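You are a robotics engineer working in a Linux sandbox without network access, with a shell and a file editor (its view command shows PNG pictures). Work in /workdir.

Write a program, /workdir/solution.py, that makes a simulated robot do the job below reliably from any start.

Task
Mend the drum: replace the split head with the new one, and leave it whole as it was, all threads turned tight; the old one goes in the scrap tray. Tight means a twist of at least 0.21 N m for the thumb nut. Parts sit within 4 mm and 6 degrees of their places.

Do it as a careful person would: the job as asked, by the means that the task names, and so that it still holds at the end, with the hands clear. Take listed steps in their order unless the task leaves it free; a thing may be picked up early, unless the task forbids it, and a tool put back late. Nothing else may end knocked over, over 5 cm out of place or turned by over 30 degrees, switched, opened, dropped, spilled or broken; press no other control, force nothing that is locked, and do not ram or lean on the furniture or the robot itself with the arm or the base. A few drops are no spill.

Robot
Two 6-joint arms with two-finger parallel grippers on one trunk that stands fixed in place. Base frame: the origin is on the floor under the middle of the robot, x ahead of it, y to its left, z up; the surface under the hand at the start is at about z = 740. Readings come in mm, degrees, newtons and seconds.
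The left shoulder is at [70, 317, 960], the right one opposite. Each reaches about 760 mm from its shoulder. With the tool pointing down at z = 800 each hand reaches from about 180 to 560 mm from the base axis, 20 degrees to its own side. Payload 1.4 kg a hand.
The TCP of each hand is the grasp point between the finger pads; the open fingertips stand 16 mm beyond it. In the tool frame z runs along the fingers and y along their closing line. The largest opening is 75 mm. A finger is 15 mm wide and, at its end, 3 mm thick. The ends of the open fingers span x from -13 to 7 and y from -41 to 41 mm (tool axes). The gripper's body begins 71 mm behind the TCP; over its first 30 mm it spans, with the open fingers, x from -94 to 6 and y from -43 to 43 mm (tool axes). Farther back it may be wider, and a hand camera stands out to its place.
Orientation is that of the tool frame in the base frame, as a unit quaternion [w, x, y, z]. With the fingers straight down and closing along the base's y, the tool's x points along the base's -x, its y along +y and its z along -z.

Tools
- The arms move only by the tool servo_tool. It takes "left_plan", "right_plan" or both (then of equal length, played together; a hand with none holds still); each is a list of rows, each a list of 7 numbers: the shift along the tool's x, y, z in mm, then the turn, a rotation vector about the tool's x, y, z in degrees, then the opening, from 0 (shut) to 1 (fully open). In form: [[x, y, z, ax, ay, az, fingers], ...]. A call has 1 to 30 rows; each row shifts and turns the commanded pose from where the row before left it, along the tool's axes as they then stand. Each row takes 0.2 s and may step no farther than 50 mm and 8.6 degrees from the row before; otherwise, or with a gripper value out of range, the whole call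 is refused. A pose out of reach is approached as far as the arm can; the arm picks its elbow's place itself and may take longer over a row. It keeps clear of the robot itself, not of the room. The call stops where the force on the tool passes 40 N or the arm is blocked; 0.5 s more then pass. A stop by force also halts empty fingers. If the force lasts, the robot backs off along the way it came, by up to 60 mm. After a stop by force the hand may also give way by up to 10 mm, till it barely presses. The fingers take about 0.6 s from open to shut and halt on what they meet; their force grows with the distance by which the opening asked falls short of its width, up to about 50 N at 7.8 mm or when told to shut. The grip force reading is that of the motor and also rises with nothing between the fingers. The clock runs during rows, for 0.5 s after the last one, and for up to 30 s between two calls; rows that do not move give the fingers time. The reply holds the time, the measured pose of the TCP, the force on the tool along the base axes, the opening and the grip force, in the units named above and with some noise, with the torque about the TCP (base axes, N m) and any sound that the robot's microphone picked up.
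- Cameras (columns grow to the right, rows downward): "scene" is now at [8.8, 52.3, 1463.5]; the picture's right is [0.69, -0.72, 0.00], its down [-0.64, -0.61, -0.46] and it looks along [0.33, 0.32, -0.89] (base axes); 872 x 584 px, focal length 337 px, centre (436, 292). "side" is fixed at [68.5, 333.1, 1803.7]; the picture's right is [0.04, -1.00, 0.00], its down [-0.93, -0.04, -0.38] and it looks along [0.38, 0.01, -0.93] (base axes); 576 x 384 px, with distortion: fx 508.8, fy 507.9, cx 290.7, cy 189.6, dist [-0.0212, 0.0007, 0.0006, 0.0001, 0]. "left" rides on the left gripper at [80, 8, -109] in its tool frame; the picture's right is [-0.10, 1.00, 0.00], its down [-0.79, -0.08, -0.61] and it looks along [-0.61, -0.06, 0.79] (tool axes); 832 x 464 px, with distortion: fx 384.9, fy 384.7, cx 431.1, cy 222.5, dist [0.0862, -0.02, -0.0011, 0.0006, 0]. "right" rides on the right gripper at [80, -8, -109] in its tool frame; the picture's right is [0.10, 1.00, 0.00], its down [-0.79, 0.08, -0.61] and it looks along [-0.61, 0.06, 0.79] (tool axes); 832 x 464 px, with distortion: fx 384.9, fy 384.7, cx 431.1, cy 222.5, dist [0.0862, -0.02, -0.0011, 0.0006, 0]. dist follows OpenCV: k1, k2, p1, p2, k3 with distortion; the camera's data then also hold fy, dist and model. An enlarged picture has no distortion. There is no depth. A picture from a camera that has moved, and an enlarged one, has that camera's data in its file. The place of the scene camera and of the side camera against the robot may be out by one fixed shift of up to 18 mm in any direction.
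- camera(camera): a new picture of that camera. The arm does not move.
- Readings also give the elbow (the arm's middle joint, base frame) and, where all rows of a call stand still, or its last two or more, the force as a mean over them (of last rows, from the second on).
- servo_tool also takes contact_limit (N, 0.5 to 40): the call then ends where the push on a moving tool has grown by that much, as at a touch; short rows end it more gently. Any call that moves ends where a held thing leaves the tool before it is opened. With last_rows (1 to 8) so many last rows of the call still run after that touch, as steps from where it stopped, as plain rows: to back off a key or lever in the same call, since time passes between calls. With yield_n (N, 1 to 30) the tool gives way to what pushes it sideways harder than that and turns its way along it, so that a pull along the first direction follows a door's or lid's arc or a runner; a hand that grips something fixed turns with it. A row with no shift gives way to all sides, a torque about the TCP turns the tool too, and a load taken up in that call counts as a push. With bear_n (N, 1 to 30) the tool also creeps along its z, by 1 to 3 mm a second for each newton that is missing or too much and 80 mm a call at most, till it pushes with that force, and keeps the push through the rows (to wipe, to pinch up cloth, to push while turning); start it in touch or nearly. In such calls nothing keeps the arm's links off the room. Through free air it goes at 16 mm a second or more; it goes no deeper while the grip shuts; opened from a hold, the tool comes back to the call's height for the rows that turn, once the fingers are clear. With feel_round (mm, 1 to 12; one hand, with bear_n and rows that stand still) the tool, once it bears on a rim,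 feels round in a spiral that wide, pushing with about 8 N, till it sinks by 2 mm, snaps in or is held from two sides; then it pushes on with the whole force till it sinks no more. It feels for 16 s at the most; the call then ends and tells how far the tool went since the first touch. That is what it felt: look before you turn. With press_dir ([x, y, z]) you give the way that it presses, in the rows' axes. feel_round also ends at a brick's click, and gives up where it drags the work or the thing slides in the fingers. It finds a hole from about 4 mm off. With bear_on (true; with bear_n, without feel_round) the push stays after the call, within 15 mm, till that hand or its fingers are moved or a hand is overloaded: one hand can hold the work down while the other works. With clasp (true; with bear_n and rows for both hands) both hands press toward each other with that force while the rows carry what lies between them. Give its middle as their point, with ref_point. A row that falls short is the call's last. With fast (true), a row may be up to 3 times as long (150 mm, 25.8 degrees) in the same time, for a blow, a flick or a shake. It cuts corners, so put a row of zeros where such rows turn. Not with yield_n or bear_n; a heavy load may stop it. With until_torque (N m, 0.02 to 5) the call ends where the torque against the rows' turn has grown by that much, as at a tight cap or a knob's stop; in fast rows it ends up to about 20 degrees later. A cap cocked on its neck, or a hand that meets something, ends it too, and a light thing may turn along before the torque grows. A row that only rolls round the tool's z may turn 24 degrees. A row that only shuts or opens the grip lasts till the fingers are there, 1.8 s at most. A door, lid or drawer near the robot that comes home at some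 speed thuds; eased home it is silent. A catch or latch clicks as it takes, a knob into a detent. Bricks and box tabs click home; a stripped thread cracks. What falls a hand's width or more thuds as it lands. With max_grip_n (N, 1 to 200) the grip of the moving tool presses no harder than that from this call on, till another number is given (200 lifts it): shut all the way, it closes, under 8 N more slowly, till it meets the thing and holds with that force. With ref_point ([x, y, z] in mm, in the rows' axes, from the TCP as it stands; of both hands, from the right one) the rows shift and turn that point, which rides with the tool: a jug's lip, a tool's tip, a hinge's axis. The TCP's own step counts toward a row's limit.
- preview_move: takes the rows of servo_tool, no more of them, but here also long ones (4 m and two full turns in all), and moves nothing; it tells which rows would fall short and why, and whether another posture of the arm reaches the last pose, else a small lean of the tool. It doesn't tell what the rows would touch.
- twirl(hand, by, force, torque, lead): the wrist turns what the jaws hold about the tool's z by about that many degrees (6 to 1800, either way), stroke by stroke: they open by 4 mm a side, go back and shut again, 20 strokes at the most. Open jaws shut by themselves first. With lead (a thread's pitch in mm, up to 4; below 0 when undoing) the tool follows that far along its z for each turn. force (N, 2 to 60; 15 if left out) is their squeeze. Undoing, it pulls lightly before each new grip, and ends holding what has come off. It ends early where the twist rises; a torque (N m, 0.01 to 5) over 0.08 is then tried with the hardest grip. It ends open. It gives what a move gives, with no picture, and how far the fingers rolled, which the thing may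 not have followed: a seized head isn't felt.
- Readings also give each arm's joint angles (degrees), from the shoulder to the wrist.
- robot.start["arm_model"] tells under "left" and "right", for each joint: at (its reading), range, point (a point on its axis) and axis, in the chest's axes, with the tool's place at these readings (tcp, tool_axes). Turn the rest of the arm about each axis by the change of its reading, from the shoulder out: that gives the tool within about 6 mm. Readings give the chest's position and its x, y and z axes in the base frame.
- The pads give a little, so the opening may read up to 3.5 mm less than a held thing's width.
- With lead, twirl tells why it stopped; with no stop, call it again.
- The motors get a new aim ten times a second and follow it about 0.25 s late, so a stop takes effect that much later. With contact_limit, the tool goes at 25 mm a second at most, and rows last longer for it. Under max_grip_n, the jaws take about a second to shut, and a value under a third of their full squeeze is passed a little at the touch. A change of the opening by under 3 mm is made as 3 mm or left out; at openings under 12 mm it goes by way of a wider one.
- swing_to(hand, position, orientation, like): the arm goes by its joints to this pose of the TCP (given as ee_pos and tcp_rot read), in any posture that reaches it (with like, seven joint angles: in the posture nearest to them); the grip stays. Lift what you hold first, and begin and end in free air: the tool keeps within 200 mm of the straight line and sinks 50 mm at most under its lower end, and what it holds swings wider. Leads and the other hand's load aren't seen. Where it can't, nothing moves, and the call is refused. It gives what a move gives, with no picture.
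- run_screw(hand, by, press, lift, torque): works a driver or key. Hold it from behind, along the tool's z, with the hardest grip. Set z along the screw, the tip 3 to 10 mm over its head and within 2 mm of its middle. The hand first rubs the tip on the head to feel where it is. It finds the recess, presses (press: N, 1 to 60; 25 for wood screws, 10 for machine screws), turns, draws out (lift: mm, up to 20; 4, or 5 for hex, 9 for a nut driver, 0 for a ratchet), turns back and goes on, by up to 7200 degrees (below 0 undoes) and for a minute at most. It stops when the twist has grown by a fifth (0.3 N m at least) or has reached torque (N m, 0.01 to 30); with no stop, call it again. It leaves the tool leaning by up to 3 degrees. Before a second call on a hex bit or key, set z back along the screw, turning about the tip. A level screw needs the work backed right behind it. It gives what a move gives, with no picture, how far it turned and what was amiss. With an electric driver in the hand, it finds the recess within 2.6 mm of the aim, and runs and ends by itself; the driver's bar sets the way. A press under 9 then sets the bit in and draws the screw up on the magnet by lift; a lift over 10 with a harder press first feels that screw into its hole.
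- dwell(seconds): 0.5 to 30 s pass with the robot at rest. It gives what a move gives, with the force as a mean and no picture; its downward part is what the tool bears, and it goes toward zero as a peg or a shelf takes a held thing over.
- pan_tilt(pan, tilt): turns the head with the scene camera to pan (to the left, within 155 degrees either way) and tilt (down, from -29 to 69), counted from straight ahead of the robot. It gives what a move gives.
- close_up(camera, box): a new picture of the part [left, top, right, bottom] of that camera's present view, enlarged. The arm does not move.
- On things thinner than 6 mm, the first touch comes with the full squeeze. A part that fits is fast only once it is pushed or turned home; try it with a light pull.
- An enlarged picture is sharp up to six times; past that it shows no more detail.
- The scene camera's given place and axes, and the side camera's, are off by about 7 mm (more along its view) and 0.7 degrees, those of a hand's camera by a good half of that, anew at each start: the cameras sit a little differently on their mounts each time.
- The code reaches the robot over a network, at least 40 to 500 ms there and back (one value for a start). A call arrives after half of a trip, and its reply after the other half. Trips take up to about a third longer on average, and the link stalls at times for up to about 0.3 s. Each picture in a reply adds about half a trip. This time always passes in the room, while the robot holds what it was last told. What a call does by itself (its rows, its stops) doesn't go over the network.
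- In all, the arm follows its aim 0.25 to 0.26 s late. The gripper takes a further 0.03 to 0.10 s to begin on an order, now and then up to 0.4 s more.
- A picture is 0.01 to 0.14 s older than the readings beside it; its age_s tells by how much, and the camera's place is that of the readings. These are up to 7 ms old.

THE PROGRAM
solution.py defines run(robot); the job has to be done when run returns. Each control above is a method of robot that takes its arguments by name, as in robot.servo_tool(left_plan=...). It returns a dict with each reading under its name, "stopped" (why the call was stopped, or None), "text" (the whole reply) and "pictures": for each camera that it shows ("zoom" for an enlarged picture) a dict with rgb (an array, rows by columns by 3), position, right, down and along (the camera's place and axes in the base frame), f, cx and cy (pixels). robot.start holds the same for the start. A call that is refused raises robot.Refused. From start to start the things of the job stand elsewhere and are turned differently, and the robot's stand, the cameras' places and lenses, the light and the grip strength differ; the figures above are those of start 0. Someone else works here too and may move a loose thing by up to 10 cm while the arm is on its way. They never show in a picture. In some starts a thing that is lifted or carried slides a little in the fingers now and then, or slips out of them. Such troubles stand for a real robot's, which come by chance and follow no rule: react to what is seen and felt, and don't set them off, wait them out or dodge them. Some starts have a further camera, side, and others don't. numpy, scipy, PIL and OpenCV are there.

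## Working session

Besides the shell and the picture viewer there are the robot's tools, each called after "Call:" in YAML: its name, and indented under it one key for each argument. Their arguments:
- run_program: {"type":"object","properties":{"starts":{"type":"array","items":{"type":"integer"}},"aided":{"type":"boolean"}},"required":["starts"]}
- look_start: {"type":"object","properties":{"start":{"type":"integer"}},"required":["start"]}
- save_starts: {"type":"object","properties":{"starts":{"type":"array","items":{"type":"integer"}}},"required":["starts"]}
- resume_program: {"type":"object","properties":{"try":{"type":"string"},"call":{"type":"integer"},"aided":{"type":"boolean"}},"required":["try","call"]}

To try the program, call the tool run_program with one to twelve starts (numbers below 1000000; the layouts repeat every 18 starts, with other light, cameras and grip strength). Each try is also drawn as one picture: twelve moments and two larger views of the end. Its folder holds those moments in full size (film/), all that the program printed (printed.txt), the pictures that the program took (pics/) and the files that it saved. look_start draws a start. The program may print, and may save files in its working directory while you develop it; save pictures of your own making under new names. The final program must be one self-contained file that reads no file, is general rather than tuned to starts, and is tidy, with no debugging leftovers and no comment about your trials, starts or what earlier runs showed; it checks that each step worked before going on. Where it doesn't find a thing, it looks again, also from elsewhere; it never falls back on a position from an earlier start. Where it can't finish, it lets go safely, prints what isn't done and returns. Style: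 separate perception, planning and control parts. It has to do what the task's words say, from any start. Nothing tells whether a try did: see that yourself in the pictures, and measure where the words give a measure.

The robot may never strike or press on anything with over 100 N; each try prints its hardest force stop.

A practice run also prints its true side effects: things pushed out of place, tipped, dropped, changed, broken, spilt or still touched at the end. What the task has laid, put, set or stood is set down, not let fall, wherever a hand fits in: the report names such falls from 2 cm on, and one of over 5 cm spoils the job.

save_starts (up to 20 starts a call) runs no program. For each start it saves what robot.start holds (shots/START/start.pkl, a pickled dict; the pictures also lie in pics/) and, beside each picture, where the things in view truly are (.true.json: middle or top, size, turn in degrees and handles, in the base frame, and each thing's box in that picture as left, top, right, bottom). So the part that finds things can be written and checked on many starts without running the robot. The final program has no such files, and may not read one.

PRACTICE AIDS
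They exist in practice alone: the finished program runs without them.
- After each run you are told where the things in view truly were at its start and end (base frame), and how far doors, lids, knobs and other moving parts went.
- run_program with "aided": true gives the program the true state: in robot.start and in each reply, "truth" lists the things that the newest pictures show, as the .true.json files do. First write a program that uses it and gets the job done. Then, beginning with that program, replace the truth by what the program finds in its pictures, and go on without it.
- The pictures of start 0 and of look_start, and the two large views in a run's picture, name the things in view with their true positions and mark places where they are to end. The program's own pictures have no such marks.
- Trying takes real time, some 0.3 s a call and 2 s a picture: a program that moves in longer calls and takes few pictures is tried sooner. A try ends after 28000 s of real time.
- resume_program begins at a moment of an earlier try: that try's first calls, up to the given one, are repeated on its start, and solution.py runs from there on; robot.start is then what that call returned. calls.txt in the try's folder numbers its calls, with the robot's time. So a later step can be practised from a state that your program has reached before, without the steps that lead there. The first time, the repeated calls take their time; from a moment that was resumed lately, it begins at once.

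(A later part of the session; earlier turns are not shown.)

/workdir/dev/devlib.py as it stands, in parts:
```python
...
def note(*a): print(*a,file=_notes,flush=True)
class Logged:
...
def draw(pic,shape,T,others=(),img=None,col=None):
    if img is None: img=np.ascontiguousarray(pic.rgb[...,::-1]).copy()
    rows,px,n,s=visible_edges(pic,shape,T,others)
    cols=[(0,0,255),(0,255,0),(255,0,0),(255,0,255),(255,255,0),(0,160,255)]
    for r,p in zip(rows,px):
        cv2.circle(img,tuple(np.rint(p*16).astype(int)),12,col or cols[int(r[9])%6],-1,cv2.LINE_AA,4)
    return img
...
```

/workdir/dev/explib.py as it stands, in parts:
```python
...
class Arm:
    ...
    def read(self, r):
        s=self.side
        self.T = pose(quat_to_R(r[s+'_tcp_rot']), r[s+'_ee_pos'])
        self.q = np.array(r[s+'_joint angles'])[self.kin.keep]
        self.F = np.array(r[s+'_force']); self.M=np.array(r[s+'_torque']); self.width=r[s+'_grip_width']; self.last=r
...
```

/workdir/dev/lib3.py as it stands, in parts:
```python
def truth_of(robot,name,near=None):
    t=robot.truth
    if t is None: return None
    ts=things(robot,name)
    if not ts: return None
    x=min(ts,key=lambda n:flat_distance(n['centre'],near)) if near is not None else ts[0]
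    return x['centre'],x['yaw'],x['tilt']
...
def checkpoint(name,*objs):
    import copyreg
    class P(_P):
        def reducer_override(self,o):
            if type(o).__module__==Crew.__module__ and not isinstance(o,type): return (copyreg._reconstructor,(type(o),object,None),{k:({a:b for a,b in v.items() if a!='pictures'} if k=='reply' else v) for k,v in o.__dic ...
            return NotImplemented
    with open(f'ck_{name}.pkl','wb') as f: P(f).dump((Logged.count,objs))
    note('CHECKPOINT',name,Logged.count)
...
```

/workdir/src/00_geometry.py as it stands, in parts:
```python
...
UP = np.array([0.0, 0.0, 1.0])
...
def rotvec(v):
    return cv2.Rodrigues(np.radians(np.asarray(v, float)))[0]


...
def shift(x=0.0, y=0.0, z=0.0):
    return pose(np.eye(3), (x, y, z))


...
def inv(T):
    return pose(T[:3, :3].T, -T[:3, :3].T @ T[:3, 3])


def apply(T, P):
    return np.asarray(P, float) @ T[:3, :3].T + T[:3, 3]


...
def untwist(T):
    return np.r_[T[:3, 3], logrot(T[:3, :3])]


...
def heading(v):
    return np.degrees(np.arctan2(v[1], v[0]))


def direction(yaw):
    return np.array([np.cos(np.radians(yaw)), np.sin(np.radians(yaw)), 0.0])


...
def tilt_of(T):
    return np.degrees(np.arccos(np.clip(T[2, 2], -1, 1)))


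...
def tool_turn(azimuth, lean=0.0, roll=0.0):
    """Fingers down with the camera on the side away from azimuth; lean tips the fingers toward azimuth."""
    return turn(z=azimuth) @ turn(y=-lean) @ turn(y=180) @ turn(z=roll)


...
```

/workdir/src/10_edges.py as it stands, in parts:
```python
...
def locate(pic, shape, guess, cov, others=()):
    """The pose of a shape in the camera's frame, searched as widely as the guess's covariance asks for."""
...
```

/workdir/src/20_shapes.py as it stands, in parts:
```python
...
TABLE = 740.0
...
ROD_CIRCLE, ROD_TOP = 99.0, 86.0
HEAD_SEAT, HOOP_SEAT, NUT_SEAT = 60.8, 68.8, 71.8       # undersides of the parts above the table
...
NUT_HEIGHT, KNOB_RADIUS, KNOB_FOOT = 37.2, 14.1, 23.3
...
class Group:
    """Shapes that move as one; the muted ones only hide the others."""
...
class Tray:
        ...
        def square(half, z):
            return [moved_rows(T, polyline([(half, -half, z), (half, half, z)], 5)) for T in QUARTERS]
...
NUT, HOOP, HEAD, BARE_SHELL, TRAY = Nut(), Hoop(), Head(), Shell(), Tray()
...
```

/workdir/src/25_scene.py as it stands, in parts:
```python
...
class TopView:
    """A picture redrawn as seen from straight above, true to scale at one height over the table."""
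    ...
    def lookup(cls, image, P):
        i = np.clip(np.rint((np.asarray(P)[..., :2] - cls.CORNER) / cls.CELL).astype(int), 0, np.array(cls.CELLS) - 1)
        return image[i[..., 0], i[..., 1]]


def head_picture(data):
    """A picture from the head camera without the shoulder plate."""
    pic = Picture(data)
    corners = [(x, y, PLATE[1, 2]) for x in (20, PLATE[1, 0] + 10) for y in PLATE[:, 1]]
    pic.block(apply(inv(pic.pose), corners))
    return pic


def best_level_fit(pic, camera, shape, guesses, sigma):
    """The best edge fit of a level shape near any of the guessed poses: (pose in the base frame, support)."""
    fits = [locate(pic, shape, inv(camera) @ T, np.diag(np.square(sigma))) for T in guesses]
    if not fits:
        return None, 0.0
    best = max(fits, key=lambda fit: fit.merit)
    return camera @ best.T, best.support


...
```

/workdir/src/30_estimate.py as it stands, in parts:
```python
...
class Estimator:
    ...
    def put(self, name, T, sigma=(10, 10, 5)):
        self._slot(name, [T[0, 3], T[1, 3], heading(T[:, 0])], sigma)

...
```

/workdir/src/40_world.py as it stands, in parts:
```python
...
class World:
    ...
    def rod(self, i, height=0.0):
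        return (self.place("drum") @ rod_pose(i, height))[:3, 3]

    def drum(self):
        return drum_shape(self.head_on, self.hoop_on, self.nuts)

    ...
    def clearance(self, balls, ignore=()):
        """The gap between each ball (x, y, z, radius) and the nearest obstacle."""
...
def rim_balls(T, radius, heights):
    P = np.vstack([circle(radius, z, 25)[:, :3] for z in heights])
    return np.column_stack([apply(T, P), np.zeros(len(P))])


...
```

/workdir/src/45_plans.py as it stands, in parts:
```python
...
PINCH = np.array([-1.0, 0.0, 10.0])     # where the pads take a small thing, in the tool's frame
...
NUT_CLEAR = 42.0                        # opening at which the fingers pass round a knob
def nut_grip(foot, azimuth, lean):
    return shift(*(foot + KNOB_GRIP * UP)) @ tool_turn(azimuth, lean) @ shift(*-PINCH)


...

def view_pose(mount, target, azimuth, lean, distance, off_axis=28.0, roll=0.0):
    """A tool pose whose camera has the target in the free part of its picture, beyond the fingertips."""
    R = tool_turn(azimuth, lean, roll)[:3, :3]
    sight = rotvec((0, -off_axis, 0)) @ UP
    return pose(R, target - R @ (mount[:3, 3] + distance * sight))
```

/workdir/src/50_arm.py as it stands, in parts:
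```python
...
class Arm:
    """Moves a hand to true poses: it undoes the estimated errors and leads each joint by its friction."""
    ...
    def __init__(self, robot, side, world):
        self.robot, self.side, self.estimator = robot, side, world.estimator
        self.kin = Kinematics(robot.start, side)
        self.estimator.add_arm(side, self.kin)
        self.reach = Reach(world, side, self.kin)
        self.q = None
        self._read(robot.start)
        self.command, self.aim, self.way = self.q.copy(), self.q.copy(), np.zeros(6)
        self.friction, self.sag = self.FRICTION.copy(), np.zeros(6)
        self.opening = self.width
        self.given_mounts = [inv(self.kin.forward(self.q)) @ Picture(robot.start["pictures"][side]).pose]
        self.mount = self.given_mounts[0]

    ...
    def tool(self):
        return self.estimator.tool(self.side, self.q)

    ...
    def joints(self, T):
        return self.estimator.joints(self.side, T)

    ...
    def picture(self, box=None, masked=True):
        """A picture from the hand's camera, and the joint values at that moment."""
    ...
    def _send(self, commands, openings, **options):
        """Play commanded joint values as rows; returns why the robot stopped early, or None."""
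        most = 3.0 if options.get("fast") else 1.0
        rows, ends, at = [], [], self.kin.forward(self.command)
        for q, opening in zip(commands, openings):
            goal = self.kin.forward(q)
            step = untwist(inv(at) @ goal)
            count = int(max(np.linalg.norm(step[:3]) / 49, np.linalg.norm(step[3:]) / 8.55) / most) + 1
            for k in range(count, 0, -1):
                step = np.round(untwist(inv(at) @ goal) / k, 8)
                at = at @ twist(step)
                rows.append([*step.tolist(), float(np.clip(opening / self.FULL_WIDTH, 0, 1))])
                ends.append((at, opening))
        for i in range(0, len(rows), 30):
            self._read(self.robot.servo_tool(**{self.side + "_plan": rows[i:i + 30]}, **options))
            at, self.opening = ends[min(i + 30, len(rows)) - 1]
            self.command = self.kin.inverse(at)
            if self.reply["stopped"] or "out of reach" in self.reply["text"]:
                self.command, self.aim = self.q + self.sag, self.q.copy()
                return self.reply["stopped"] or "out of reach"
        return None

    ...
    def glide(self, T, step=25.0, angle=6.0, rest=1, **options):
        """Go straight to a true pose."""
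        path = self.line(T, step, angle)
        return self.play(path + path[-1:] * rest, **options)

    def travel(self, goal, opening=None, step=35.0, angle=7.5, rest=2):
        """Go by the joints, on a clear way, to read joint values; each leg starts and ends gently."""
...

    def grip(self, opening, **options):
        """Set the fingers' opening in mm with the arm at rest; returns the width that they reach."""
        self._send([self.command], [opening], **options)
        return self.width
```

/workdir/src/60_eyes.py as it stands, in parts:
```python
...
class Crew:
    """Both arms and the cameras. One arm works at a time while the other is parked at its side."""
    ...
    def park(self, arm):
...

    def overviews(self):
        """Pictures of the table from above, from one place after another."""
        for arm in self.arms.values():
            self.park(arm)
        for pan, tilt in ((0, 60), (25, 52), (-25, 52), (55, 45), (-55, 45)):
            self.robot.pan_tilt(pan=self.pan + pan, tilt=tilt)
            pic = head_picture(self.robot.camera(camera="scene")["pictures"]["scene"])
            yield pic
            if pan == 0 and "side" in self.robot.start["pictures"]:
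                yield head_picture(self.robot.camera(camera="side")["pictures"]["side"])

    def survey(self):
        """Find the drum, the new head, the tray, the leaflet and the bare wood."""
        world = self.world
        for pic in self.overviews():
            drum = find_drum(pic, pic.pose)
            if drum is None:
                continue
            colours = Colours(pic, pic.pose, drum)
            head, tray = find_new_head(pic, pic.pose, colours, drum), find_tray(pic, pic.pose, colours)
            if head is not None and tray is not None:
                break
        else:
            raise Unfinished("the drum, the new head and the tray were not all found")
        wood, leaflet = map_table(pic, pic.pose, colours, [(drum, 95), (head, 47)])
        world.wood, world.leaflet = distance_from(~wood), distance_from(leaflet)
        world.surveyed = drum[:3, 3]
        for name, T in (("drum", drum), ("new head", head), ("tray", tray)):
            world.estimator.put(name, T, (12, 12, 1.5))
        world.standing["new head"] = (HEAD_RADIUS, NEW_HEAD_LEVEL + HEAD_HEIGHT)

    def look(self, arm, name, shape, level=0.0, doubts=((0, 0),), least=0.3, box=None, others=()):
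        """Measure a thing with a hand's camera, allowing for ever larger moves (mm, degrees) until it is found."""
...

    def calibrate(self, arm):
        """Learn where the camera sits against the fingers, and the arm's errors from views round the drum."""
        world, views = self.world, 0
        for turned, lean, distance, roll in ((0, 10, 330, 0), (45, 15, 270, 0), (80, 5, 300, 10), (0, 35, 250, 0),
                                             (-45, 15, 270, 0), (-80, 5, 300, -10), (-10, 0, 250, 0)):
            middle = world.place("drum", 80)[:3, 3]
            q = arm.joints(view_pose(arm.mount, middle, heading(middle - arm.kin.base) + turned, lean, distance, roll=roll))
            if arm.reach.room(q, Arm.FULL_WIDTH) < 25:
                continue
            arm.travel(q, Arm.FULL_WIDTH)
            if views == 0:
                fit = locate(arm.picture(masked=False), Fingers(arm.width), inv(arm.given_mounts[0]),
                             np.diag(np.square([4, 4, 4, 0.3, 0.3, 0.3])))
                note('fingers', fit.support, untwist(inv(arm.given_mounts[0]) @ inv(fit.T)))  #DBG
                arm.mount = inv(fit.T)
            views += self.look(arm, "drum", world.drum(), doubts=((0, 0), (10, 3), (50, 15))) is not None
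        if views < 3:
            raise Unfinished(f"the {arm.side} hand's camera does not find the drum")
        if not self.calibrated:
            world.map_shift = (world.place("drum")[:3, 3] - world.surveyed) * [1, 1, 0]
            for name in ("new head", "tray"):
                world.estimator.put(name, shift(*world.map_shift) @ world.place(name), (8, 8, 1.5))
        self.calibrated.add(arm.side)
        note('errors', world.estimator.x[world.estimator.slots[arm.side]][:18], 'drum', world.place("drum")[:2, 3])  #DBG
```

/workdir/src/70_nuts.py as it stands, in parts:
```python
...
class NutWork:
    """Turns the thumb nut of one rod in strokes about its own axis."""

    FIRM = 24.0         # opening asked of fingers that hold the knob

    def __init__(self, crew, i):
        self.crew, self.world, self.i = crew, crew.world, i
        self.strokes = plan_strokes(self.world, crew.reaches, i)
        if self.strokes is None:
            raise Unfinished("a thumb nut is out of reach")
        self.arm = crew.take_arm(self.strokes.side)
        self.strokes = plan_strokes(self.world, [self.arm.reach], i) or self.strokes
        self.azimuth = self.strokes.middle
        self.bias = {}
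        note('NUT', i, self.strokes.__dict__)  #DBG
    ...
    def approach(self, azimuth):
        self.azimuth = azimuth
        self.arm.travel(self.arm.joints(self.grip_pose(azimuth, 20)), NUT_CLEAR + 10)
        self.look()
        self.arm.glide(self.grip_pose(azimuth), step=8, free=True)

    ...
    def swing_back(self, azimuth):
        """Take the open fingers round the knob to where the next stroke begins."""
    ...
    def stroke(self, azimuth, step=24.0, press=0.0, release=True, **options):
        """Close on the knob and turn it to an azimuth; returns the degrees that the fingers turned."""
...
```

```bash
cd /workdir && python3 - <<'EOF'
s=open('src/50_arm.py').read()
s=s.replace("self.command, self.aim = self.q + self.sag, self.q.copy()","self.command, self.aim, self.way = self.q.copy(), self.q.copy(), np.zeros(6)")
s=s.replace('''    def grip(self''','''    def relax(self):
        """Stop pressing on anything: aim at where the hand is."""
        self.aim, self.way = self.q.copy(), np.zeros(6)
        self._send([self.q + self.sag], [self.opening])

    def lower(self, T, most=12.0, way=-UP):
        """Go to a true pose and on past it until the hand is held back; returns how far past it the hand got,
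        or None if it met nothing."""
        for beyond in np.arange(6.0, most + 7, 4.0):
            self.glide(shift(*(beyond * way)) @ T, step=3)
            past = (self.tool[:3, 3] - T[:3, 3]) @ way
            note('   lower', beyond, 'miss', self.tool[:3, 3] - T[:3, 3], 'F', self.force)  #DBG
            if beyond - past > 5:
                return past
        return None

    def grip(self''')
open('src/50_arm.py','w').write(s)

s=open('src/45_plans.py').read()
a=s.index("def view_pose(")
s=s[:a]+'''def plan_view(reach, mount, target, turned=0.0, distance=250.0, lean=10.0):
    """Joint values from which the hand's camera has the target beyond its fingertips; None if there are none.
    turned counts from the arm's own line to the target."""
    sight, line = rotvec((0, -28, 0)) @ UP, heading(target - reach.kin.base)
    options = [(abs(a) / 15 + abs(b - lean) / 10 + abs(d) / 25, tool_turn(line + turned + a, b), distance + d)
               for a in (0, -20, 20, -45, 45) for b in (-10, 0, 10, 20, 30, 40, 50, 60) for d in (0, -30, 30, -60, 60, 110)]
    options.sort(key=lambda option: option[0])
    q = reach.joints(np.array([shift(*(target - apply(R, mount[:3, 3] + d * sight))) @ R for _, R, d in options]))
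    good = np.flatnonzero(reach.room(q, 75) > 20)
    return q[good[0]] if len(good) else None


def plan_spot(world, reach, radius, near, grips, width, keep_out):
    """A bare place on the table near a point, and the grip with which a held thing can be set down there.
    grips(place) lists the tool poses to choose from; keep_out holds balls that the arms will need room for."""
    places = np.dstack([TopView.GRID, np.full(TopView.CELLS, TABLE)])[::3, ::3].reshape(-1, 3)
    edge = TopView.lookup(world.wood, places - world.map_shift) - radius
    places, edge = places[edge > 25], edge[edge > 25]
    gap = world.clearance(np.column_stack([places + 15 * UP, np.full(len(places), radius)]), ["table"])
    for x in keep_out:
        gap = np.minimum(gap, np.hypot(*(places - x[:3]).T[:2]) - radius - x[3] + 30)
    cost = np.linalg.norm(places - near, axis=1) - 3 * np.minimum(edge, 70) - 3 * np.minimum(gap, 60)
    for place in places[gap > 35][np.argsort(cost[gap > 35])[:400]]:
        poses = np.array(grips(place))
        room = np.minimum(reach.room(reach.joints(poses), width, ["table"], margin=8),
                          reach.room(reach.joints(shift(z=60) @ poses), width, margin=3))
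        if room.max() > 15:
            return place, poses[np.argmax(room > 15)]
    return None
'''
open('src/45_plans.py','w').write(s)

s=open('src/60_eyes.py').read()
a=s.index("    def overviews("); b=s.index("    def survey(")
s=s[:a]+'''    def overviews(self):
        """Pictures of the table from above, from one place after another."""
        for arm in self.arms.values():
            self.park(arm)
        for pan, tilt in ((0, 60), (25, 52), (-25, 52), (55, 45), (-55, 45)):
            self.robot.pan_tilt(pan=self.pan + pan, tilt=tilt)
            for camera in ["scene"] + ["side"] * (pan == 0 and "side" in self.robot.start["pictures"]):
                pic = head_picture(self.robot.camera(camera=camera)["pictures"][camera])
                box = glare_box(pic)
                if box:
                    pic = head_picture(self.robot.close_up(camera=camera, box=box)["pictures"]["zoom"])
                yield pic

'''+s[b:]
a=s.index("        for turned, lean, distance, roll in"); b=s.index("            arm.travel(q, Arm.FULL_WIDTH)")
s=s[:a]+'''        for turned, lean, distance in ((0, 10, 320), (50, 20, 260), (90, 0, 260), (0, 40, 250), (-50, 20, 260), (-90, 0, 260)):
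            q = plan_view(arm.reach, arm.mount, world.place("drum", 80)[:3, 3], turned, distance, lean)
            if q is None:
                continue
'''+s[b:]
s=s.replace('''    def calibrate(self, arm):''','''    def held(self, arm, shape, guess, sigma, pivot, box=None, others=()):
        """The fit of a held thing, as a pose in the tool's frame. sigma tells how far it may have slid and turned,
        along the tool's axes and about a pivot in the tool's frame."""
        pic = arm.picture(box)
        centred = Group([(shape, shift(*-pivot) @ guess)])
        fit = locate(pic, centred, inv(arm.mount) @ shift(*pivot), np.diag(np.square(sigma)), others)
        cv2.imwrite(f'o{Logged.count:04d}.jpg', draw(pic, centred, fit.T, others), [1, 70])  #DBG
        fit.T = arm.mount @ fit.T @ shift(*-pivot) @ guess
        note(' held #', Logged.count, 'sup %.2f n %d' % (fit.support, fit.count), 'moved', untwist(shift(*-pivot) @ fit.T @ inv(guess) @ shift(*pivot)), 'origin', fit.T[:3, 3] - guess[:3, 3], 'tilt %.1f' % tilt_of(arm.tool @ fit.T))  #DBG
        return fit

    def calibrate(self, arm):''')
open('src/60_eyes.py','w').write(s)

s=open('src/25_scene.py').read()
s=s.replace('''def best_level_fit(''','''def glare_box(pic):
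    """The box round a large washed-out patch, which an enlarged picture exposes better; None if there is none."""
    glare = cv2.morphologyEx((pic.rgb[..., :2].min(-1) > 243).astype(np.uint8), cv2.MORPH_CLOSE, np.ones((9, 9), np.uint8))
    glare = cv2.morphologyEx(glare, cv2.MORPH_OPEN, np.ones((15, 15), np.uint8)) * (pic.blocked == 0)
    _, _, stats, middles = cv2.connectedComponentsWithStats(glare)
    for (x, y, w, h, area), middle in zip(stats[1:], middles[1:]):
        if area > 0.04 * glare.size and np.abs(middle / [pic.w, pic.h] - 0.5).max() < 0.25:
            return [int(v) for v in (x, y, x + w, y + h)]
    return None


def best_level_fit(''')
open('src/25_scene.py','w').write(s)

s=open('src/70_nuts.py').read()
s=s.replace('''    FIRM = 24.0         # opening asked of fingers that hold the knob
''','''    FIRM = 24.0         # opening asked of fingers that hold the knob
    THREAD = 6.5        # mm, and so turns, from the seat to where the nut comes free
    HELD_BOX = (330, 90, 530, 290)
''')
s+='''
    def spin(self, degrees):
        """Turn a free-running nut by at least so many degrees; the fingers end open."""
        ends = (self.strokes.lo, self.strokes.hi)[::1 if degrees > 0 else -1]
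        left = abs(degrees)
        while left > 0:
            if self.arm.opening > self.FIRM or abs(self.azimuth - ends[1]) < 20:
                self.swing_back(ends[0])
            left -= abs(self.stroke(ends[1], press=1.0 * (degrees < 0)))
            self.look()

    def in_hand(self):
        return inv(self.arm.tool) @ shift(*self.world.rod(self.i, self.world.nuts[self.i]))

    def measure_held(self, guess):
        fit = self.crew.held(self.arm, NUT, guess, (3, 0.5, 2, 0.7, 4, 0.1), PINCH, self.HELD_BOX)
        note('   true', truth_of(self.crew.robot, 'thumb nut', self.arm.tool[:3, 3]), 'est', apply(self.arm.tool @ fit.T, [0, 0, 18.6]))  #DBG
        return fit.T if fit.support > 0.2 else guess

    def carry_pose(self, foot, azimuth, nut):
        """The tool pose that has the held nut's foot at a point."""
        R = tool_turn(azimuth, self.strokes.lean)
        return shift(*(foot - apply(R, nut[:3, 3]))) @ R

    def take_off(self):
        arm, world, i = self.arm, self.world, self.i
        self.approach(self.strokes.lo)
        self.stroke(self.strokes.lo + 40, step=4, release=False)
        self.spin(360 * (self.THREAD + 0.3))
        world.nuts[i] = NUT_SEAT + self.THREAD
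        self.swing_back(self.strokes.middle - 15)
        self.stroke(self.strokes.middle + 15, step=8, release=False)
        nut = self.in_hand()
        del world.nuts[i]
        arm.glide(shift(z=8) @ arm.tool, step=3)
        self.crew.look(arm, "drum", world.drum(), doubts=((1.5, 0.7),), others=[(NUT, inv(arm.mount) @ nut)])
        arm.glide(shift(z=20) @ arm.tool, step=8, free=True)
        return self.measure_held(nut)

    def stand(self, nut, name, keep_out):
        arm, world = self.arm, self.world
        arm.reach.load = rim_balls(nut, 8, (0,))

        def grips(place):
            return [self.carry_pose(place, heading(place - arm.kin.base) + a, nut) for a in (0, -25, 25, -50, 50)]
        place, T = plan_spot(world, arm.reach, KNOB_RADIUS, world.rod(self.i), grips, 60, keep_out)
        arm.travel(arm.joints(shift(z=20) @ T))
        nut = self.measure_held(nut)
        T = self.carry_pose(place, heading(T[:, 1]) - 90, nut)
        arm.lower(T)
        arm.relax()
        world.estimator.put(name, shift(*apply(arm.tool, nut[:3, 3])), (2, 2, 0.01))
        arm.grip(33)
        arm.grip(55)
        arm.reach.load = np.zeros((0, 4))
        arm.glide(shift(z=30) @ arm.tool, step=10)
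        world.standing[name] = (KNOB_RADIUS, NUT_HEIGHT)
        return self.crew.look(arm, name, NUT, box=(310, 30, 550, 270))

    def pick(self, name):
        arm, world = self.arm, self.world
        foot = world.place(name)[:3, 3]
        azimuths = heading(foot - arm.kin.base) + np.array([0, -25, 25, -50, 50, -80, 80])
        q = arm.joints(np.array([nut_grip(foot, a, self.strokes.lean) for a in azimuths]))
        azimuth = azimuths[np.argmax(arm.reach.room(q, 55, [name, "table"]) > 10)]
        arm.travel(arm.joints(nut_grip(foot + 30 * UP, azimuth, self.strokes.lean)), 55)
        self.crew.look(arm, name, NUT, doubts=((2, 0), (8, 0)), box=(310, 30, 550, 270))
        T = nut_grip(world.place(name)[:3, 3], azimuth, self.strokes.lean)
        arm.glide(T, step=8, free=True)
        note('   pick miss', (inv(T) @ arm.tool)[:3, 3])  #DBG
        nut = inv(arm.tool) @ world.place(name)
        nut[1, 3] = 0
        arm.grip(33)
        arm.grip(self.FIRM)
        del world.standing[name]
        arm.reach.load = rim_balls(nut, 8, (0,))
        arm.glide(shift(z=30) @ arm.tool, step=10, free=True)
        return self.measure_held(nut)

    def put_on(self, nut):
        arm, world, i = self.arm, self.world, self.i
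        self.azimuth = self.strokes.middle
        offset = np.zeros(3)
        arm.travel(arm.joints(self.carry_pose(world.rod(i, ROD_TOP + 14), self.azimuth, nut)))
        for attempt in range(12):
            nut = self.measure_held(nut)
            self.crew.look(arm, "drum", world.drum(), doubts=((1.5, 0.7), (6, 5), (40, 15)), others=[(NUT, inv(arm.mount) @ nut)])
            T = self.carry_pose(world.rod(i, ROD_TOP) + offset, self.azimuth, nut)
            arm.glide(shift(z=-12) @ T, step=3)
            miss = apply(arm.tool, nut[:3, 3]) - world.rod(i, ROD_TOP)
            note('INSERT', attempt, offset, 'miss', miss, 'F', arm.force)  #DBG
            if miss[2] < -4.5:
                break
            offset = (offset - miss * [0.6, 0.6, 0]) if attempt % 2 == 0 else 1.5 * direction(60 * attempt)
            arm.glide(shift(z=12) @ T, step=5)
        arm.reach.load = np.zeros((0, 4))
        world.nuts[i] = NUT_SEAT + self.THREAD
        self.stroke(self.strokes.lo, step=8, press=2)
        self.look()
'''
open('src/70_nuts.py','w').write(s)
EOF
cat > dev/e11.py <<'EOF'
def main(robot):
    crew=Crew(robot); W=crew.world
    crew.survey()
    far=W.place('new head')[0,3]<665
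    i=(max if far else min)(range(4),key=lambda i:W.rod(i)[0])
    n=NutWork(crew,i); s=n.strokes; arm=n.arm
    def tr(tag):
        robot.camera(camera=arm.side); note(tag,'Mz',arm.torque[2],'lead',(arm.command-arm.q).round(2),truth_of(robot,'thumb nut',arm.tool[:3,3]),truth_of(robot,'drum hoop'))
    nut=n.take_off(); tr('OFF'); checkpoint('off',crew,n,nut)
    n.stand(nut,'nut 0',[]); tr('STOOD'); checkpoint('stood',crew,n)
    nut=n.pick('nut 0'); checkpoint('picked',crew,n,nut)
    n.put_on(nut); tr('ON'); checkpoint('on',crew,n)
    while W.nuts[i]-NUT_SEAT>1.3:
        n.swing_back(s.hi); n.stroke(s.lo,press=1); n.look(); tr('run %.2f'%(W.nuts[i]-NUT_SEAT))
    checkpoint('down',crew,n)
    for k in range(14):
        if n.azimuth-s.lo<30 or arm.opening>30: arm.grip(NUT_CLEAR); n.look(); n.swing_back(s.hi)
        n.stroke(s.lo,6,release=False,until_torque=0.25); tr('until %.2f'%(W.nuts[i]-NUT_SEAT))
        if arm.reply['stopped']:
            for m in range(6):
                n.stroke(n.azimuth-7,4,release=False); tr('step')
                if arm.torque[2]<0.15 and m>0 or arm.torque[2]>0.42: break
            if arm.torque[2]>0.25: break
    arm.grip(NUT_CLEAR); n.look(); tr('open')
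EOF
./build.sh dev/devlib.py dev/lib3.py dev/e11.py && echo ok
```

```text
ok
```

Call:
run_program:
  starts: [1,29,114]
  aided: true

```text
start 1: the program ran to its end; ended at 400 s after 282 calls; force stops 0; side effects: wd nut is still touched; picture: runs/017_start1/film.png
truly, at the start (base frame, mm): new head middle [609.0, 120.0, 779.0], turned -131.0 degrees; drum hoop middle [417.0, 7.0, 821.0], turned -135.0 degrees; thumb nut middle [417.0, -92.0, 831.0], turned -135.0 degrees; thumb nut middle [516.0, 7.0, 831.0], turned -135.0 degrees; thumb nut middle [417.0, 106.0, 831.0], turned -135.0 degrees; thumb nut middle [318.0, 7.0, 831.0], turned -135.0 degrees; split head middle [417.0, 7.0, 809.0], turned -135.0 degrees; scrap tray top [258.0, -286.0, 744.0], turned -137.0 degrees; small drum shell middle [417.0, 7.0, 783.0], turned -135.0 degrees; scrap tray middle [258.0, -286.0, 755.0], turned -137.0 degrees
truly, at the end (base frame, mm): new head middle [609.0, 120.0, 779.0], turned -131.0 degrees; drum hoop middle [395.0, 51.0, 821.0], turned -146.0 degrees; thumb nut middle [378.0, -46.0, 831.0], turned -146.0 degrees; thumb nut middle [494.0, 33.0, 831.0], turned -134.0 degrees; thumb nut middle [416.0, 149.0, 831.0], turned -146.0 degrees; thumb nut middle [300.0, 70.0, 831.0], turned -146.0 degrees; split head middle [395.0, 51.0, 809.0], turned -146.0 degrees; scrap tray top [258.0, -286.0, 744.0], turned -137.0 degrees; small drum shell middle [397.0, 52.0, 783.0], turned -146.0 degrees; leaflet middle [757.0, -220.0, 873.0], turned -136.0 degrees; scrap tray middle [258.0, -286.0, 755.0], turned -137.0 degrees

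start 29: the program crashed; ended at 26 s after 21 calls; force stops 0; side effects: none; picture: runs/017_start29/film.png
truly, at the start (base frame, mm): new head middle [694.0, 165.0, 779.0], turned -107.0 degrees; drum hoop middle [417.0, 7.0, 821.0], turned -135.0 degrees; thumb nut middle [417.0, -92.0, 831.0], turned -135.0 degrees; thumb nut middle [516.0, 7.0, 831.0], turned -135.0 degrees; thumb nut middle [417.0, 106.0, 831.0], turned -135.0 degrees; thumb nut middle [318.0, 7.0, 831.0], turned -135.0 degrees; split head middle [417.0, 7.0, 809.0], turned -135.0 degrees; scrap tray top [313.0, -302.0, 744.0], turned -128.0 degrees; scrap tray middle [313.0, -302.0, 755.0], turned -128.0 degrees; small drum shell middle [417.0, 7.0, 783.0], turned -135.0 degrees; leaflet middle [753.0, -226.0, 873.0], turned -139.0 degrees
truly, at the end (base frame, mm): new head middle [694.0, 165.0, 779.0], turned -107.0 degrees; drum hoop middle [417.0, 7.0, 821.0], turned -135.0 degrees; thumb nut middle [417.0, -92.0, 831.0], turned -135.0 degrees; thumb nut middle [516.0, 7.0, 831.0], turned -135.0 degrees; thumb nut middle [417.0, 106.0, 831.0], turned -135.0 degrees; thumb nut middle [318.0, 7.0, 831.0], turned -135.0 degrees; split head middle [417.0, 7.0, 809.0], turned -135.0 degrees; scrap tray top [313.0, -302.0, 744.0], turned -128.0 degrees; scrap tray middle [313.0, -302.0, 755.0], turned -128.0 degrees
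Traceback (most recent call last):
  File "solution.py", line 1612, in run
    try: main(robot)
         ~~~~^^^^^^^
  File "solution.py", line 1618, in main
    crew.survey()
    ~~~~~~~~~~~^^
  File "solution.py", line 1312, in survey
    raise Unfinished("the drum, the new head and the tray were not all found")
<run_path>.Unfinished: the drum, the new head and the tray were not all found

start 114: the program ran to its end; ended at 371 s after 238 calls; force stops 0; side effects: none; picture: runs/017_start114/film.png
truly, at the start (base frame, mm): new head middle [684.0, 114.0, 779.0], turned -110.0 degrees; drum hoop middle [417.0, -64.0, 821.0], turned -135.0 degrees; thumb nut middle [417.0, -163.0, 831.0], turned -135.0 degrees; thumb nut middle [516.0, -64.0, 831.0], turned -135.0 degrees; thumb nut middle [417.0, 35.0, 831.0], turned -135.0 degrees; thumb nut middle [318.0, -64.0, 831.0], turned -135.0 degrees; split head middle [417.0, -64.0, 809.0], turned -135.0 degrees; scrap tray top [245.0, -366.0, 744.0], turned -126.0 degrees; small drum shell middle [417.0, -64.0, 783.0], turned -135.0 degrees; scrap tray middle [245.0, -366.0, 755.0], turned -126.0 degrees; leaflet middle [682.0, -374.0, 873.0], turned -136.0 degrees
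truly, at the end (base frame, mm): new head middle [684.0, 114.0, 779.0], turned -110.0 degrees; drum hoop middle [409.0, -69.0, 821.0], turned -135.0 degrees; thumb nut middle [411.0, -168.0, 831.0], turned -135.0 degrees; thumb nut middle [510.0, -69.0, 831.0], turned -135.0 degrees; thumb nut middle [411.0, 30.0, 831.0], turned -135.0 degrees; thumb nut middle [312.0, -69.0, 831.0], turned 98.0 degrees; split head middle [410.0, -69.0, 809.0], turned -135.0 degrees; scrap tray top [245.0, -366.0, 744.0], turned -126.0 degrees; small drum shell middle [411.0, -69.0, 783.0], turned -135.0 degrees; scrap tray middle [245.0, -366.0, 755.0], turned -126.0 degrees; head rest middle [684.0, 114.0, 762.0], turned -110.0 degrees
```

```bash
cd /workdir; grep -v 'route' runs/017_start1/notes.txt | sed 's/  */ /g' | cut -c1-175 | sed -n '8,48p'
```

```text
 look drum 0 # 15 sup 0.64 n 821 sur 1.2 d [-0.4 0.3 0.4 -0.1 0. -0.1] est [418.1 10.2] 90.0 true ([417.0, 7.0, 783.0], -135.0, 0)
 look drum 0 # 17 sup 0.63 n 947 sur 3.8 d [ 1.7 -0. -0.7 0.3 -0. 0.1] est [417.8 10.3] 90.1 true ([417.0, 7.0, 783.0], -135.0, 0)
 look drum 0 # 19 sup 0.53 n 841 sur 4.0 d [ 0.9 0.4 0.2 -0.1 -0.2 -0.2] est [417.8 10.3] 90.2 true ([417.0, 7.0, 783.0], -135.0, 0)
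errors [-0.08 -0.96 0.66 -0.77 1.36 -1.83 -2.03 1.94 4.05 0.78 0.46 -0.05 0.71 -0.31 0.87 -0.13 -0.43 -0.8 ] drum [417.62 10.19]
NUT 3 {'side': 'left', 'lean': 36, 'lo': np.float64(-92.36275716447099), 'hi': np.float64(27.637242835529), 'middle': np.float64(-32.36275716447099), 'span': np.float64(120.0)
 look drum 1.5 # 21 sup 0.58 n 558 sur 5.5 d [-0.3 -1.5 1.4 -0.1 0.1 0.1] est [417.6 10.2] 90.2 true ([417.0, 7.0, 783.0], -135.0, 0)
 stroke 39.5 end miss [-1.4 -1.21 -0.52] w 27.8 M [ 0.11 0.11 -0.08] F [ 5.3 -1.8 0.3]
 stroke 80.1 end miss [ 0.92 -0.06 -1.03] w 27.8 M [ 0.12 0.04 -0.06] F [-5.5 5.9 -2.9]
 look drum 1.5 # 27 sup 0.67 n 270 sur 0.9 d [ 0.8 -0.1 0.3 -0.1 0. -0.2] est [418.6 10.4] 90.2 true ([417.0, 7.0, 783.0], -135.0, 0)
 back miss [ 0.68 -0.45 -3.13] bias [0. 0. 0.]
 stroke 119.1 end miss [ 0.02 -0.56 -0.38] w 28.0 M [ 0.09 -0.01 -0.09] F [-5. 5.3 -1.2]
 look drum 1.5 # 32 sup 0.68 n 274 sur 0.3 d [-0.1 -0.1 0.2 -0.1 0. -0. ] est [418.2 11.1] 90.0 true ([417.0, 7.0, 783.0], -135.0, 0)
 back miss [ 0.2 -0.33 -0.18] bias [-0.34 0.22 1.57]
 stroke 119.1 end miss [-1.08 -0.28 -0.63] w 28.0 M [ 0.1 0.32 -0.14] F [-6.8 7.8 0.4]
 look drum 1.5 # 37 sup 0.52 n 271 sur 3.6 d [ 1.8 1.1 0. 0. -0.1 -1. ] est [418.1 11.1] 90.0 true ([417.0, 7.0, 783.0], -135.0, 0)
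 back miss [ 0.17 -0.34 0.42] bias [-0.44 0.39 1.66]
 stroke 119.9 end miss [-2.13 -0.14 0.58] w 27.8 M [ 0.06 0.01 -0.06] F [-5.1 5.4 0.5]
 look drum 1.5 # 42 sup 0.52 n 270 sur 0.2 d [ 0.3 0.4 0.1 0. -0. -0.2] est [417.2 12.4] 89.1 true ([417.0, 8.0, 783.0], -135.0, 0)
 back miss [-0.58 0.93 0.54] bias [-0.52 0.56 1.45]
 stroke 119.7 end miss [-2.75 -0.34 0.55] w 28.0 M [ 0.19 0.08 -0.1 ] F [-5.5 6.5 0.5]
 look drum 1.5 # 47 sup 0.53 n 267 sur 0.2 d [ 0.6 -0.1 0. -0. -0. -0.1] est [416.9 12.5] 88.9 true ([417.0, 8.0, 783.0], -135.0, 0)
 back miss [-0.08 -0.35 -1.06] bias [-0.23 0.1 1.18]
 stroke 119.2 end miss [-2.46 0.29 1.83] w 28.0 M [ 0.26 0.15 -0.13] F [-4.3 5.2 0. ]
 look drum 1.5 # 52 sup 0.53 n 270 sur 0.1 d [-0.1 0.2 0. -0. -0. 0.1] est [416.9 12.8] 88.8 true ([417.0, 8.0, 783.0], -134.0, 0)
 back miss [ 1.69 -0.17 -0.09] bias [-0.19 0.28 1.71]
 stroke 120.0 end miss [-3.72 0.89 2.03] w 27.8 M [ 0.16 0.26 -0.1 ] F [-3.3 6.4 0.4]
 look drum 1.5 # 57 sup 0.53 n 275 sur 0.4 d [ 0.1 0.4 -0.1 0. -0. 0.4] est [416.6 12.7] 89.0 true ([418.0, 8.0, 783.0], -134.0, 0)
 back miss [-0.47 0.51 0.25] bias [-1.04 0.36 1.76]
 stroke 120.0 end miss [-4.39 0.63 2.49] w 28.0 M [ 0.14 0.01 -0.05] F [-4.3 7.3 -0.7]
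 look drum 1.5 # 62 sup 0.53 n 269 sur 0.3 d [ 0.5 -0.1 -0. -0. -0. 0.3] est [416.3 12.7] 89.3 true ([418.0, 9.0, 783.0], -134.0, 0)
 back miss [-0.55 0.21 0.48] bias [-0.8 0.1 1.63]
 stroke 119.3 end miss [-4.02 0.2 1.86] w 28.0 M [ 0.24 0.26 -0.11] F [-2.3 5.5 -0.2]
 look drum 1.5 # 67 sup 0.53 n 272 sur 0.1 d [ 0.2 -0.1 -0.1 0. -0. 0.1] est [416.2 13.1] 89.6 true ([418.0, 9.0, 783.0], -134.0, 0)
 back miss [ 0.54 -0.75 0.11] bias [-0.53 -0. 1.39]
 stroke 119.2 end miss [-4.13 0.18 2.22] w 27.8 M [ 0. 0.24 -0.09] F [-8. 8.6 -0.1]
 look drum 1.5 # 72 sup 0.54 n 274 sur 0.1 d [ 0.1 -0.2 -0.1 -0. -0. 0.2] est [416.3 13.1] 89.7 true ([418.0, 9.0, 783.0], -134.0, 0)
 back miss [ 0.35 -0.09 0.33] bias [-0.8 0.37 1.34]
 stroke 119.8 end miss [-4.5 0.57 2.25] w 28.0 M [ 0.26 0.28 -0.13] F [-2.8 5.2 0. ]
 look drum 1.5 # 77 sup 0.54 n 273 sur 0.2 d [ 0.5 -0.3 0.1 -0. -0. 0.2] est [416.4 13.2] 89.9 true ([418.0, 9.0, 783.0], -133.0, 0)
 back miss [ 0.12 -0.55 -0.23] bias [-0.97 0.42 1.18]
 stroke 119.9 end miss [-3.9 0.09 2.44] w 28.0 M [ 0.19 0.04 -0.05] F [-6.2 5.9 -0.4]
```

```bash
cd /workdir && grep -v 'route' runs/017_start1/notes.txt | sed 's/  */ /g' | cut -c1-175 | awk '/^ held/{f=1} f' | head -48
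```

```text
 held # 134 sup 0.73 n 81 moved [-1.26 0.43 -1.12 -0.9 -2.19 0.01] origin [-2.33 0.88 -0.26] tilt 1.6
 true ([515.0, 18.0, 859.0], -104.0, 1) est [516.55 22.42 859.33]
OFF Mz 0.03 lead [ 0.19 -0.78 -1.23 0.65 -0.14 0.47] ([515.0, 18.0, 859.0], -104.0, 1) ([417.0, 14.0, 821.0], -132.0, 0)
CHECKPOINT off 135
 held # 137 sup 0.65 n 82 moved [ 0.21 -0.02 -0.42 -0.33 0.06 0. ] origin [ 0.23 0.14 -0.45] tilt 1.6
 true ([470.0, 205.0, 777.0], -99.0, 1) est [468.89 211.31 776.7 ]
 lower 6.0 miss [ 4.28 0.41 -0.26] F [ 0.2 -0.2 5.2]
 look nut 0 0 # 143 sup 0.68 n 106 sur 0.3 d [-0.1 -0.3 0.4 0.1 -0.1 -0.1] est [477.8 210.4] 0.0 true ([478.0, 204.0, 758.0], -99.0, 0)
STOOD Mz 0.01 lead [ 0.07 -0.74 -0.76 0.47 -0.05 0.13] ([478.0, 204.0, 758.0], -99.0, 0) ([417.0, 14.0, 821.0], -132.0, 0)
CHECKPOINT stood 144
 look nut 0 2 # 146 sup 0.66 n 106 sur 0.3 d [-0.5 0.5 -0.2 0. 0. 0. ] est [477.8 210.4] 0.0 true ([478.0, 204.0, 758.0], -99.0, 0)
 pick miss [ 1.72 -0.29 0.75]
 held # 151 sup 0.69 n 77 moved [-0.4 -0.22 0.46 0.45 0.96 -0.01] origin [ 0.03 -0.42 0.16] tilt 1.3
 true ([478.0, 205.0, 789.0], -99.0, 2) est [477.74 210.12 789.69]
CHECKPOINT picked 151
 held # 153 sup 0.70 n 78 moved [ 0.07 0.15 -0.03 0.44 -0.29 -0.01] origin [-0.06 -0.05 0.06] tilt 1.3
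 true ([518.0, 19.0, 858.0], -119.0, 1) est [517.75 21.53 857.81]
 look drum 1.5 # 154 sup 0.52 n 264 sur 2.7 d [-1.1 2.1 -0.1 0. -0. 1.1] est [419.4 17.2] 92.0 true ([419.0, 12.0, 783.0], -132.0, 0)
INSERT 0 [0. 0. 0.] miss [ 1.87 -1.27 -8.07] F [ 1.6 -0.5 4. ]
 stroke -59.1 end miss [ 1.6 1.87 -1.34] w 28.0 M [-0.08 0.01 0.04] F [-7.3 3.6 -1. ]
 look drum 1.5 # 158 sup 0.41 n 555 sur 1.4 d [0.9 0. 0.2 0.1 0. 0.7] est [417.7 16.3] 93.1 true ([419.0, 12.0, 783.0], -131.0, 0)
ON Mz 0.04 lead [-0.07 1.11 -1.21 0.86 -0.21 0.61] ([518.0, 18.0, 837.0], -178.0, 0) ([417.0, 14.0, 821.0], -131.0, 0)
CHECKPOINT on 159
 back miss [-0.17 2.19 -1.56] bias [0. 0. 0.]
 stroke -118.8 end miss [-0.14 1.81 -0.36] w 27.8 M [-0.08 0.38 0. ] F [ 0.7 -0.4 -0.4]
 look drum 1.5 # 164 sup 0.41 n 568 sur 2.0 d [ 1.8 -0.9 -0.2 0. -0. 0.7] est [417.6 17.1] 93.8 true ([419.0, 13.0, 783.0], -131.0, 0)
run 6.01 Mz 0.04 lead [-0.08 1.27 -1.96 1.46 -0.11 0.81] ([518.0, 20.0, 836.0], 63.0, 0) ([417.0, 15.0, 821.0], -131.0, 0)
 back miss [-0.69 1.19 -0.47] bias [ 0.09 -1.09 0.78]
 stroke -118.7 end miss [ 0.88 1.41 -0.57] w 28.0 M [-0.02 0.23 0.11] F [-6.9 2.3 -0.1]
 look drum 1.5 # 170 sup 0.41 n 562 sur 2.4 d [ 1.4 0. 0.1 -0. -0. 1. ] est [418.2 18.5] 94.4 true ([419.0, 14.0, 783.0], -130.0, 0)
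run 5.68 Mz 0.03 lead [-0.05 1.06 -1.46 0.96 -0.07 0.48] ([518.0, 24.0, 836.0], -55.0, 0) ([417.0, 16.0, 821.0], -130.0, 0)
 back miss [-1.07 -0.12 -0.47] bias [ 0.43 -1.69 1.02]
 stroke -118.9 end miss [-0.28 2.23 -0.25] w 27.8 M [-0.04 0.22 0.07] F [-6.8 1.7 -1.5]
 look drum 1.5 # 176 sup 0.42 n 565 sur 0.5 d [ 0.6 -0.4 -0. 0. -0. 0.4] est [417.9 19.5] 95.4 true ([419.0, 15.0, 783.0], -129.0, 0)
run 5.35 Mz 0.04 lead [ 0.05 0.95 -1.1 0.78 0.01 0.58] ([518.0, 25.0, 836.0], -174.0, 0) ([417.0, 16.0, 821.0], -129.0, 0)
 back miss [-0.1 0.6 -0.28] bias [ 0.96 -1.63 1.25]
 stroke -118.9 end miss [ 0.73 1.14 -0.62] w 28.0 M [0. 0.31 0.1 ] F [-7.1 1.5 -0.5]
 look drum 1.5 # 182 sup 0.40 n 547 sur 2.9 d [ 1.6 0.1 -0. 0. -0. 1.1] est [418.2 20. ] 95.8 true ([419.0, 16.0, 783.0], -128.0, 0)
run 5.02 Mz 0.07 lead [-0.01 1.23 -1.88 1.78 -0.15 0.83] ([517.0, 28.0, 835.0], 67.0, 0) ([417.0, 18.0, 821.0], -128.0, 0)
 back miss [-0.17 -0.19 0.8 ] bias [ 1.01 -1.92 1.39]
 stroke -118.7 end miss [-0.01 1.77 -0.32] w 28.0 M [-0.07 0.27 0.07] F [-5.1 1.6 -0.6]
 look drum 1.5 # 188 sup 0.40 n 560 sur 1.6 d [ 1.2 -0.3 -0.2 0. 0. 0.7] est [417.8 21.3] 96.8 true ([419.0, 17.0, 783.0], -128.0, 0)
run 4.69 Mz 0.04 lead [-0.05 1.27 -2.01 1.38 -0.01 0.35] ([517.0, 30.0, 835.0], -52.0, 0) ([417.0, 19.0, 821.0], -128.0, 0)
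 back miss [1.44 0.99 0.22] bias [ 1.1 -1.83 0.99]
 stroke -118.9 end miss [ 0.93 1.45 -0.86] w 27.8 M [-0.02 0.43 0.11] F [-6.9 1.2 -2.1]
 look drum 1.5 # 194 sup 0.38 n 558 sur 2.4 d [ 1.5 -0.3 0.1 0. 0. 1. ] est [417.9 22.3] 97.5 true ([419.0, 18.0, 783.0], -127.0, 0)
run 4.36 Mz 0.07 lead [-0.07 1. -1.29 0.81 -0.07 0.24] ([517.0, 33.0, 835.0], -171.0, 0) ([417.0, 20.0, 821.0], -127.0, 0)
 back miss [-0.6 -1.23 -0.93] bias [ 0.38 -2.32 0.88]
```

```bash
cd /workdir && grep -v 'route' runs/017_start1/notes.txt | sed 's/  */ /g; s/lead \[[^]]*\]//' | cut -c1-150 | awk '/CHECKPOINT down/{f=1} f' | grep -v 'back miss' | head -44
```

```text
CHECKPOINT down 255
 look drum 1.5 # 257 sup 0.40 n 581 sur 0.1 d [ 0.1 -0. 0. 0. 0. 0. ] est [420.9 28.1] 102.9 true ([419.0, 25.0, 783.0], -122.0, 0)
 stroke -120.1 end miss [-1.31 -0.43 1.54] w 27.5 M [0.08 0.05 0.07] F [-6.6 0.5 -2.2]
until 0.70 Mz 0.07  ([515.0, 47.0, 831.0], -48.0, 0) ([421.0, 23.0, 821.0], -122.0, 0)
 look drum 1.5 # 263 sup 0.39 n 580 sur 0.2 d [0.1 0.6 0.1 0. 0. 0.1] est [420.9 28.2] 102.9 true ([419.0, 25.0, 783.0], -122.0, 0)
 # 266 servo_tool stopped in row 11 (left hand): the torque grew by the amount asked; the commanded pose is now the measured one ['stopped in row 11 (
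 stroke -51.4 end miss [-1.7 0.17 0.9 ] w 28.0 M [ 0.02 0.06 -0.18] F [0. 0.1 0.5]
until 0.56 Mz -0.18  ([515.0, 47.0, 831.0], -100.0, 0) ([421.0, 23.0, 821.0], -122.0, 0)
 stroke -5.1 end miss [0.02 0.47 0.14] w 28.0 M [ 0.03 -0.26 0.32] F [-5.5 1.1 -1.4]
step Mz 0.32  ([515.0, 47.0, 831.0], -105.0, 0) ([421.0, 23.0, 821.0], -122.0, 0)
 stroke -5.1 end miss [ 0.08 0.52 -0.03] w 28.0 M [ 0.27 -0.02 0.3 ] F [-3.4 -0.2 0.2]
step Mz 0.3  ([515.0, 47.0, 831.0], -110.0, 0) ([421.0, 23.0, 821.0], -122.0, 0)
 stroke -6.1 end miss [ 0.03 -5.47 -0.32] w 28.0 M [ 0.49 -0.41 0.36] F [-5.7 -1.1 0.5]
step Mz 0.36  ([511.0, 42.0, 831.0], -116.0, 0) ([415.0, 28.0, 821.0], -128.0, 0)
 stroke -6.4 end miss [-0.56 -9.86 0.77] w 28.0 M [ 0.42 -0.52 0.35] F [-7.4 -0.5 -0.6]
step Mz 0.35  ([507.0, 39.0, 831.0], -122.0, 0) ([410.0, 34.0, 821.0], -134.0, 0)
 stroke -7.0 end miss [ -0.68 -14.8 0.6 ] w 28.0 M [ 0.37 -0.45 0.38] F [-8.1 -1.5 0.7]
step Mz 0.38  ([502.0, 35.0, 831.0], -129.0, 2) ([405.0, 43.0, 823.0], -140.0, 2)
 stroke -6.4 end miss [ -1.58 -19.5 0.72] w 28.0 M [ 0.42 -0.37 0.45] F [-10.1 -1.6 0.8]
step Mz 0.45  ([497.0, 33.0, 831.0], -135.0, 3) ([401.0, 51.0, 825.0], -147.0, 3)
 look drum 1.5 # 281 sup 0.06 n 479 sur 33.1 d [ 4. 8. -2. 0.4 -0.3 0.7] est [420.5 28.3] 103.0 true ([397.0, 52.0, 783.0], -146.0, 0)
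 look drum 6 # 281 sup 0.21 n 451 sur 29.7 d [24.4 17.7 -1.4 0.1 -0.2 -0.6] est [420.5 28.3] 103.0 true ([397.0, 52.0, 783.0], -146.0, 0)
 look drum 40 # 281 sup 0.33 n 425 sur 3.0 d [ 28.8 15.7 0.3 -0.1 0. -20.7] est [420.5 28.3] 103.0 true ([397.0, 52.0, 783.0], -146.0, 0)
open Mz 0.08  ([494.0, 33.0, 831.0], -134.0, 0) ([395.0, 51.0, 821.0], -146.0, 0)
real 800.305046081543
```

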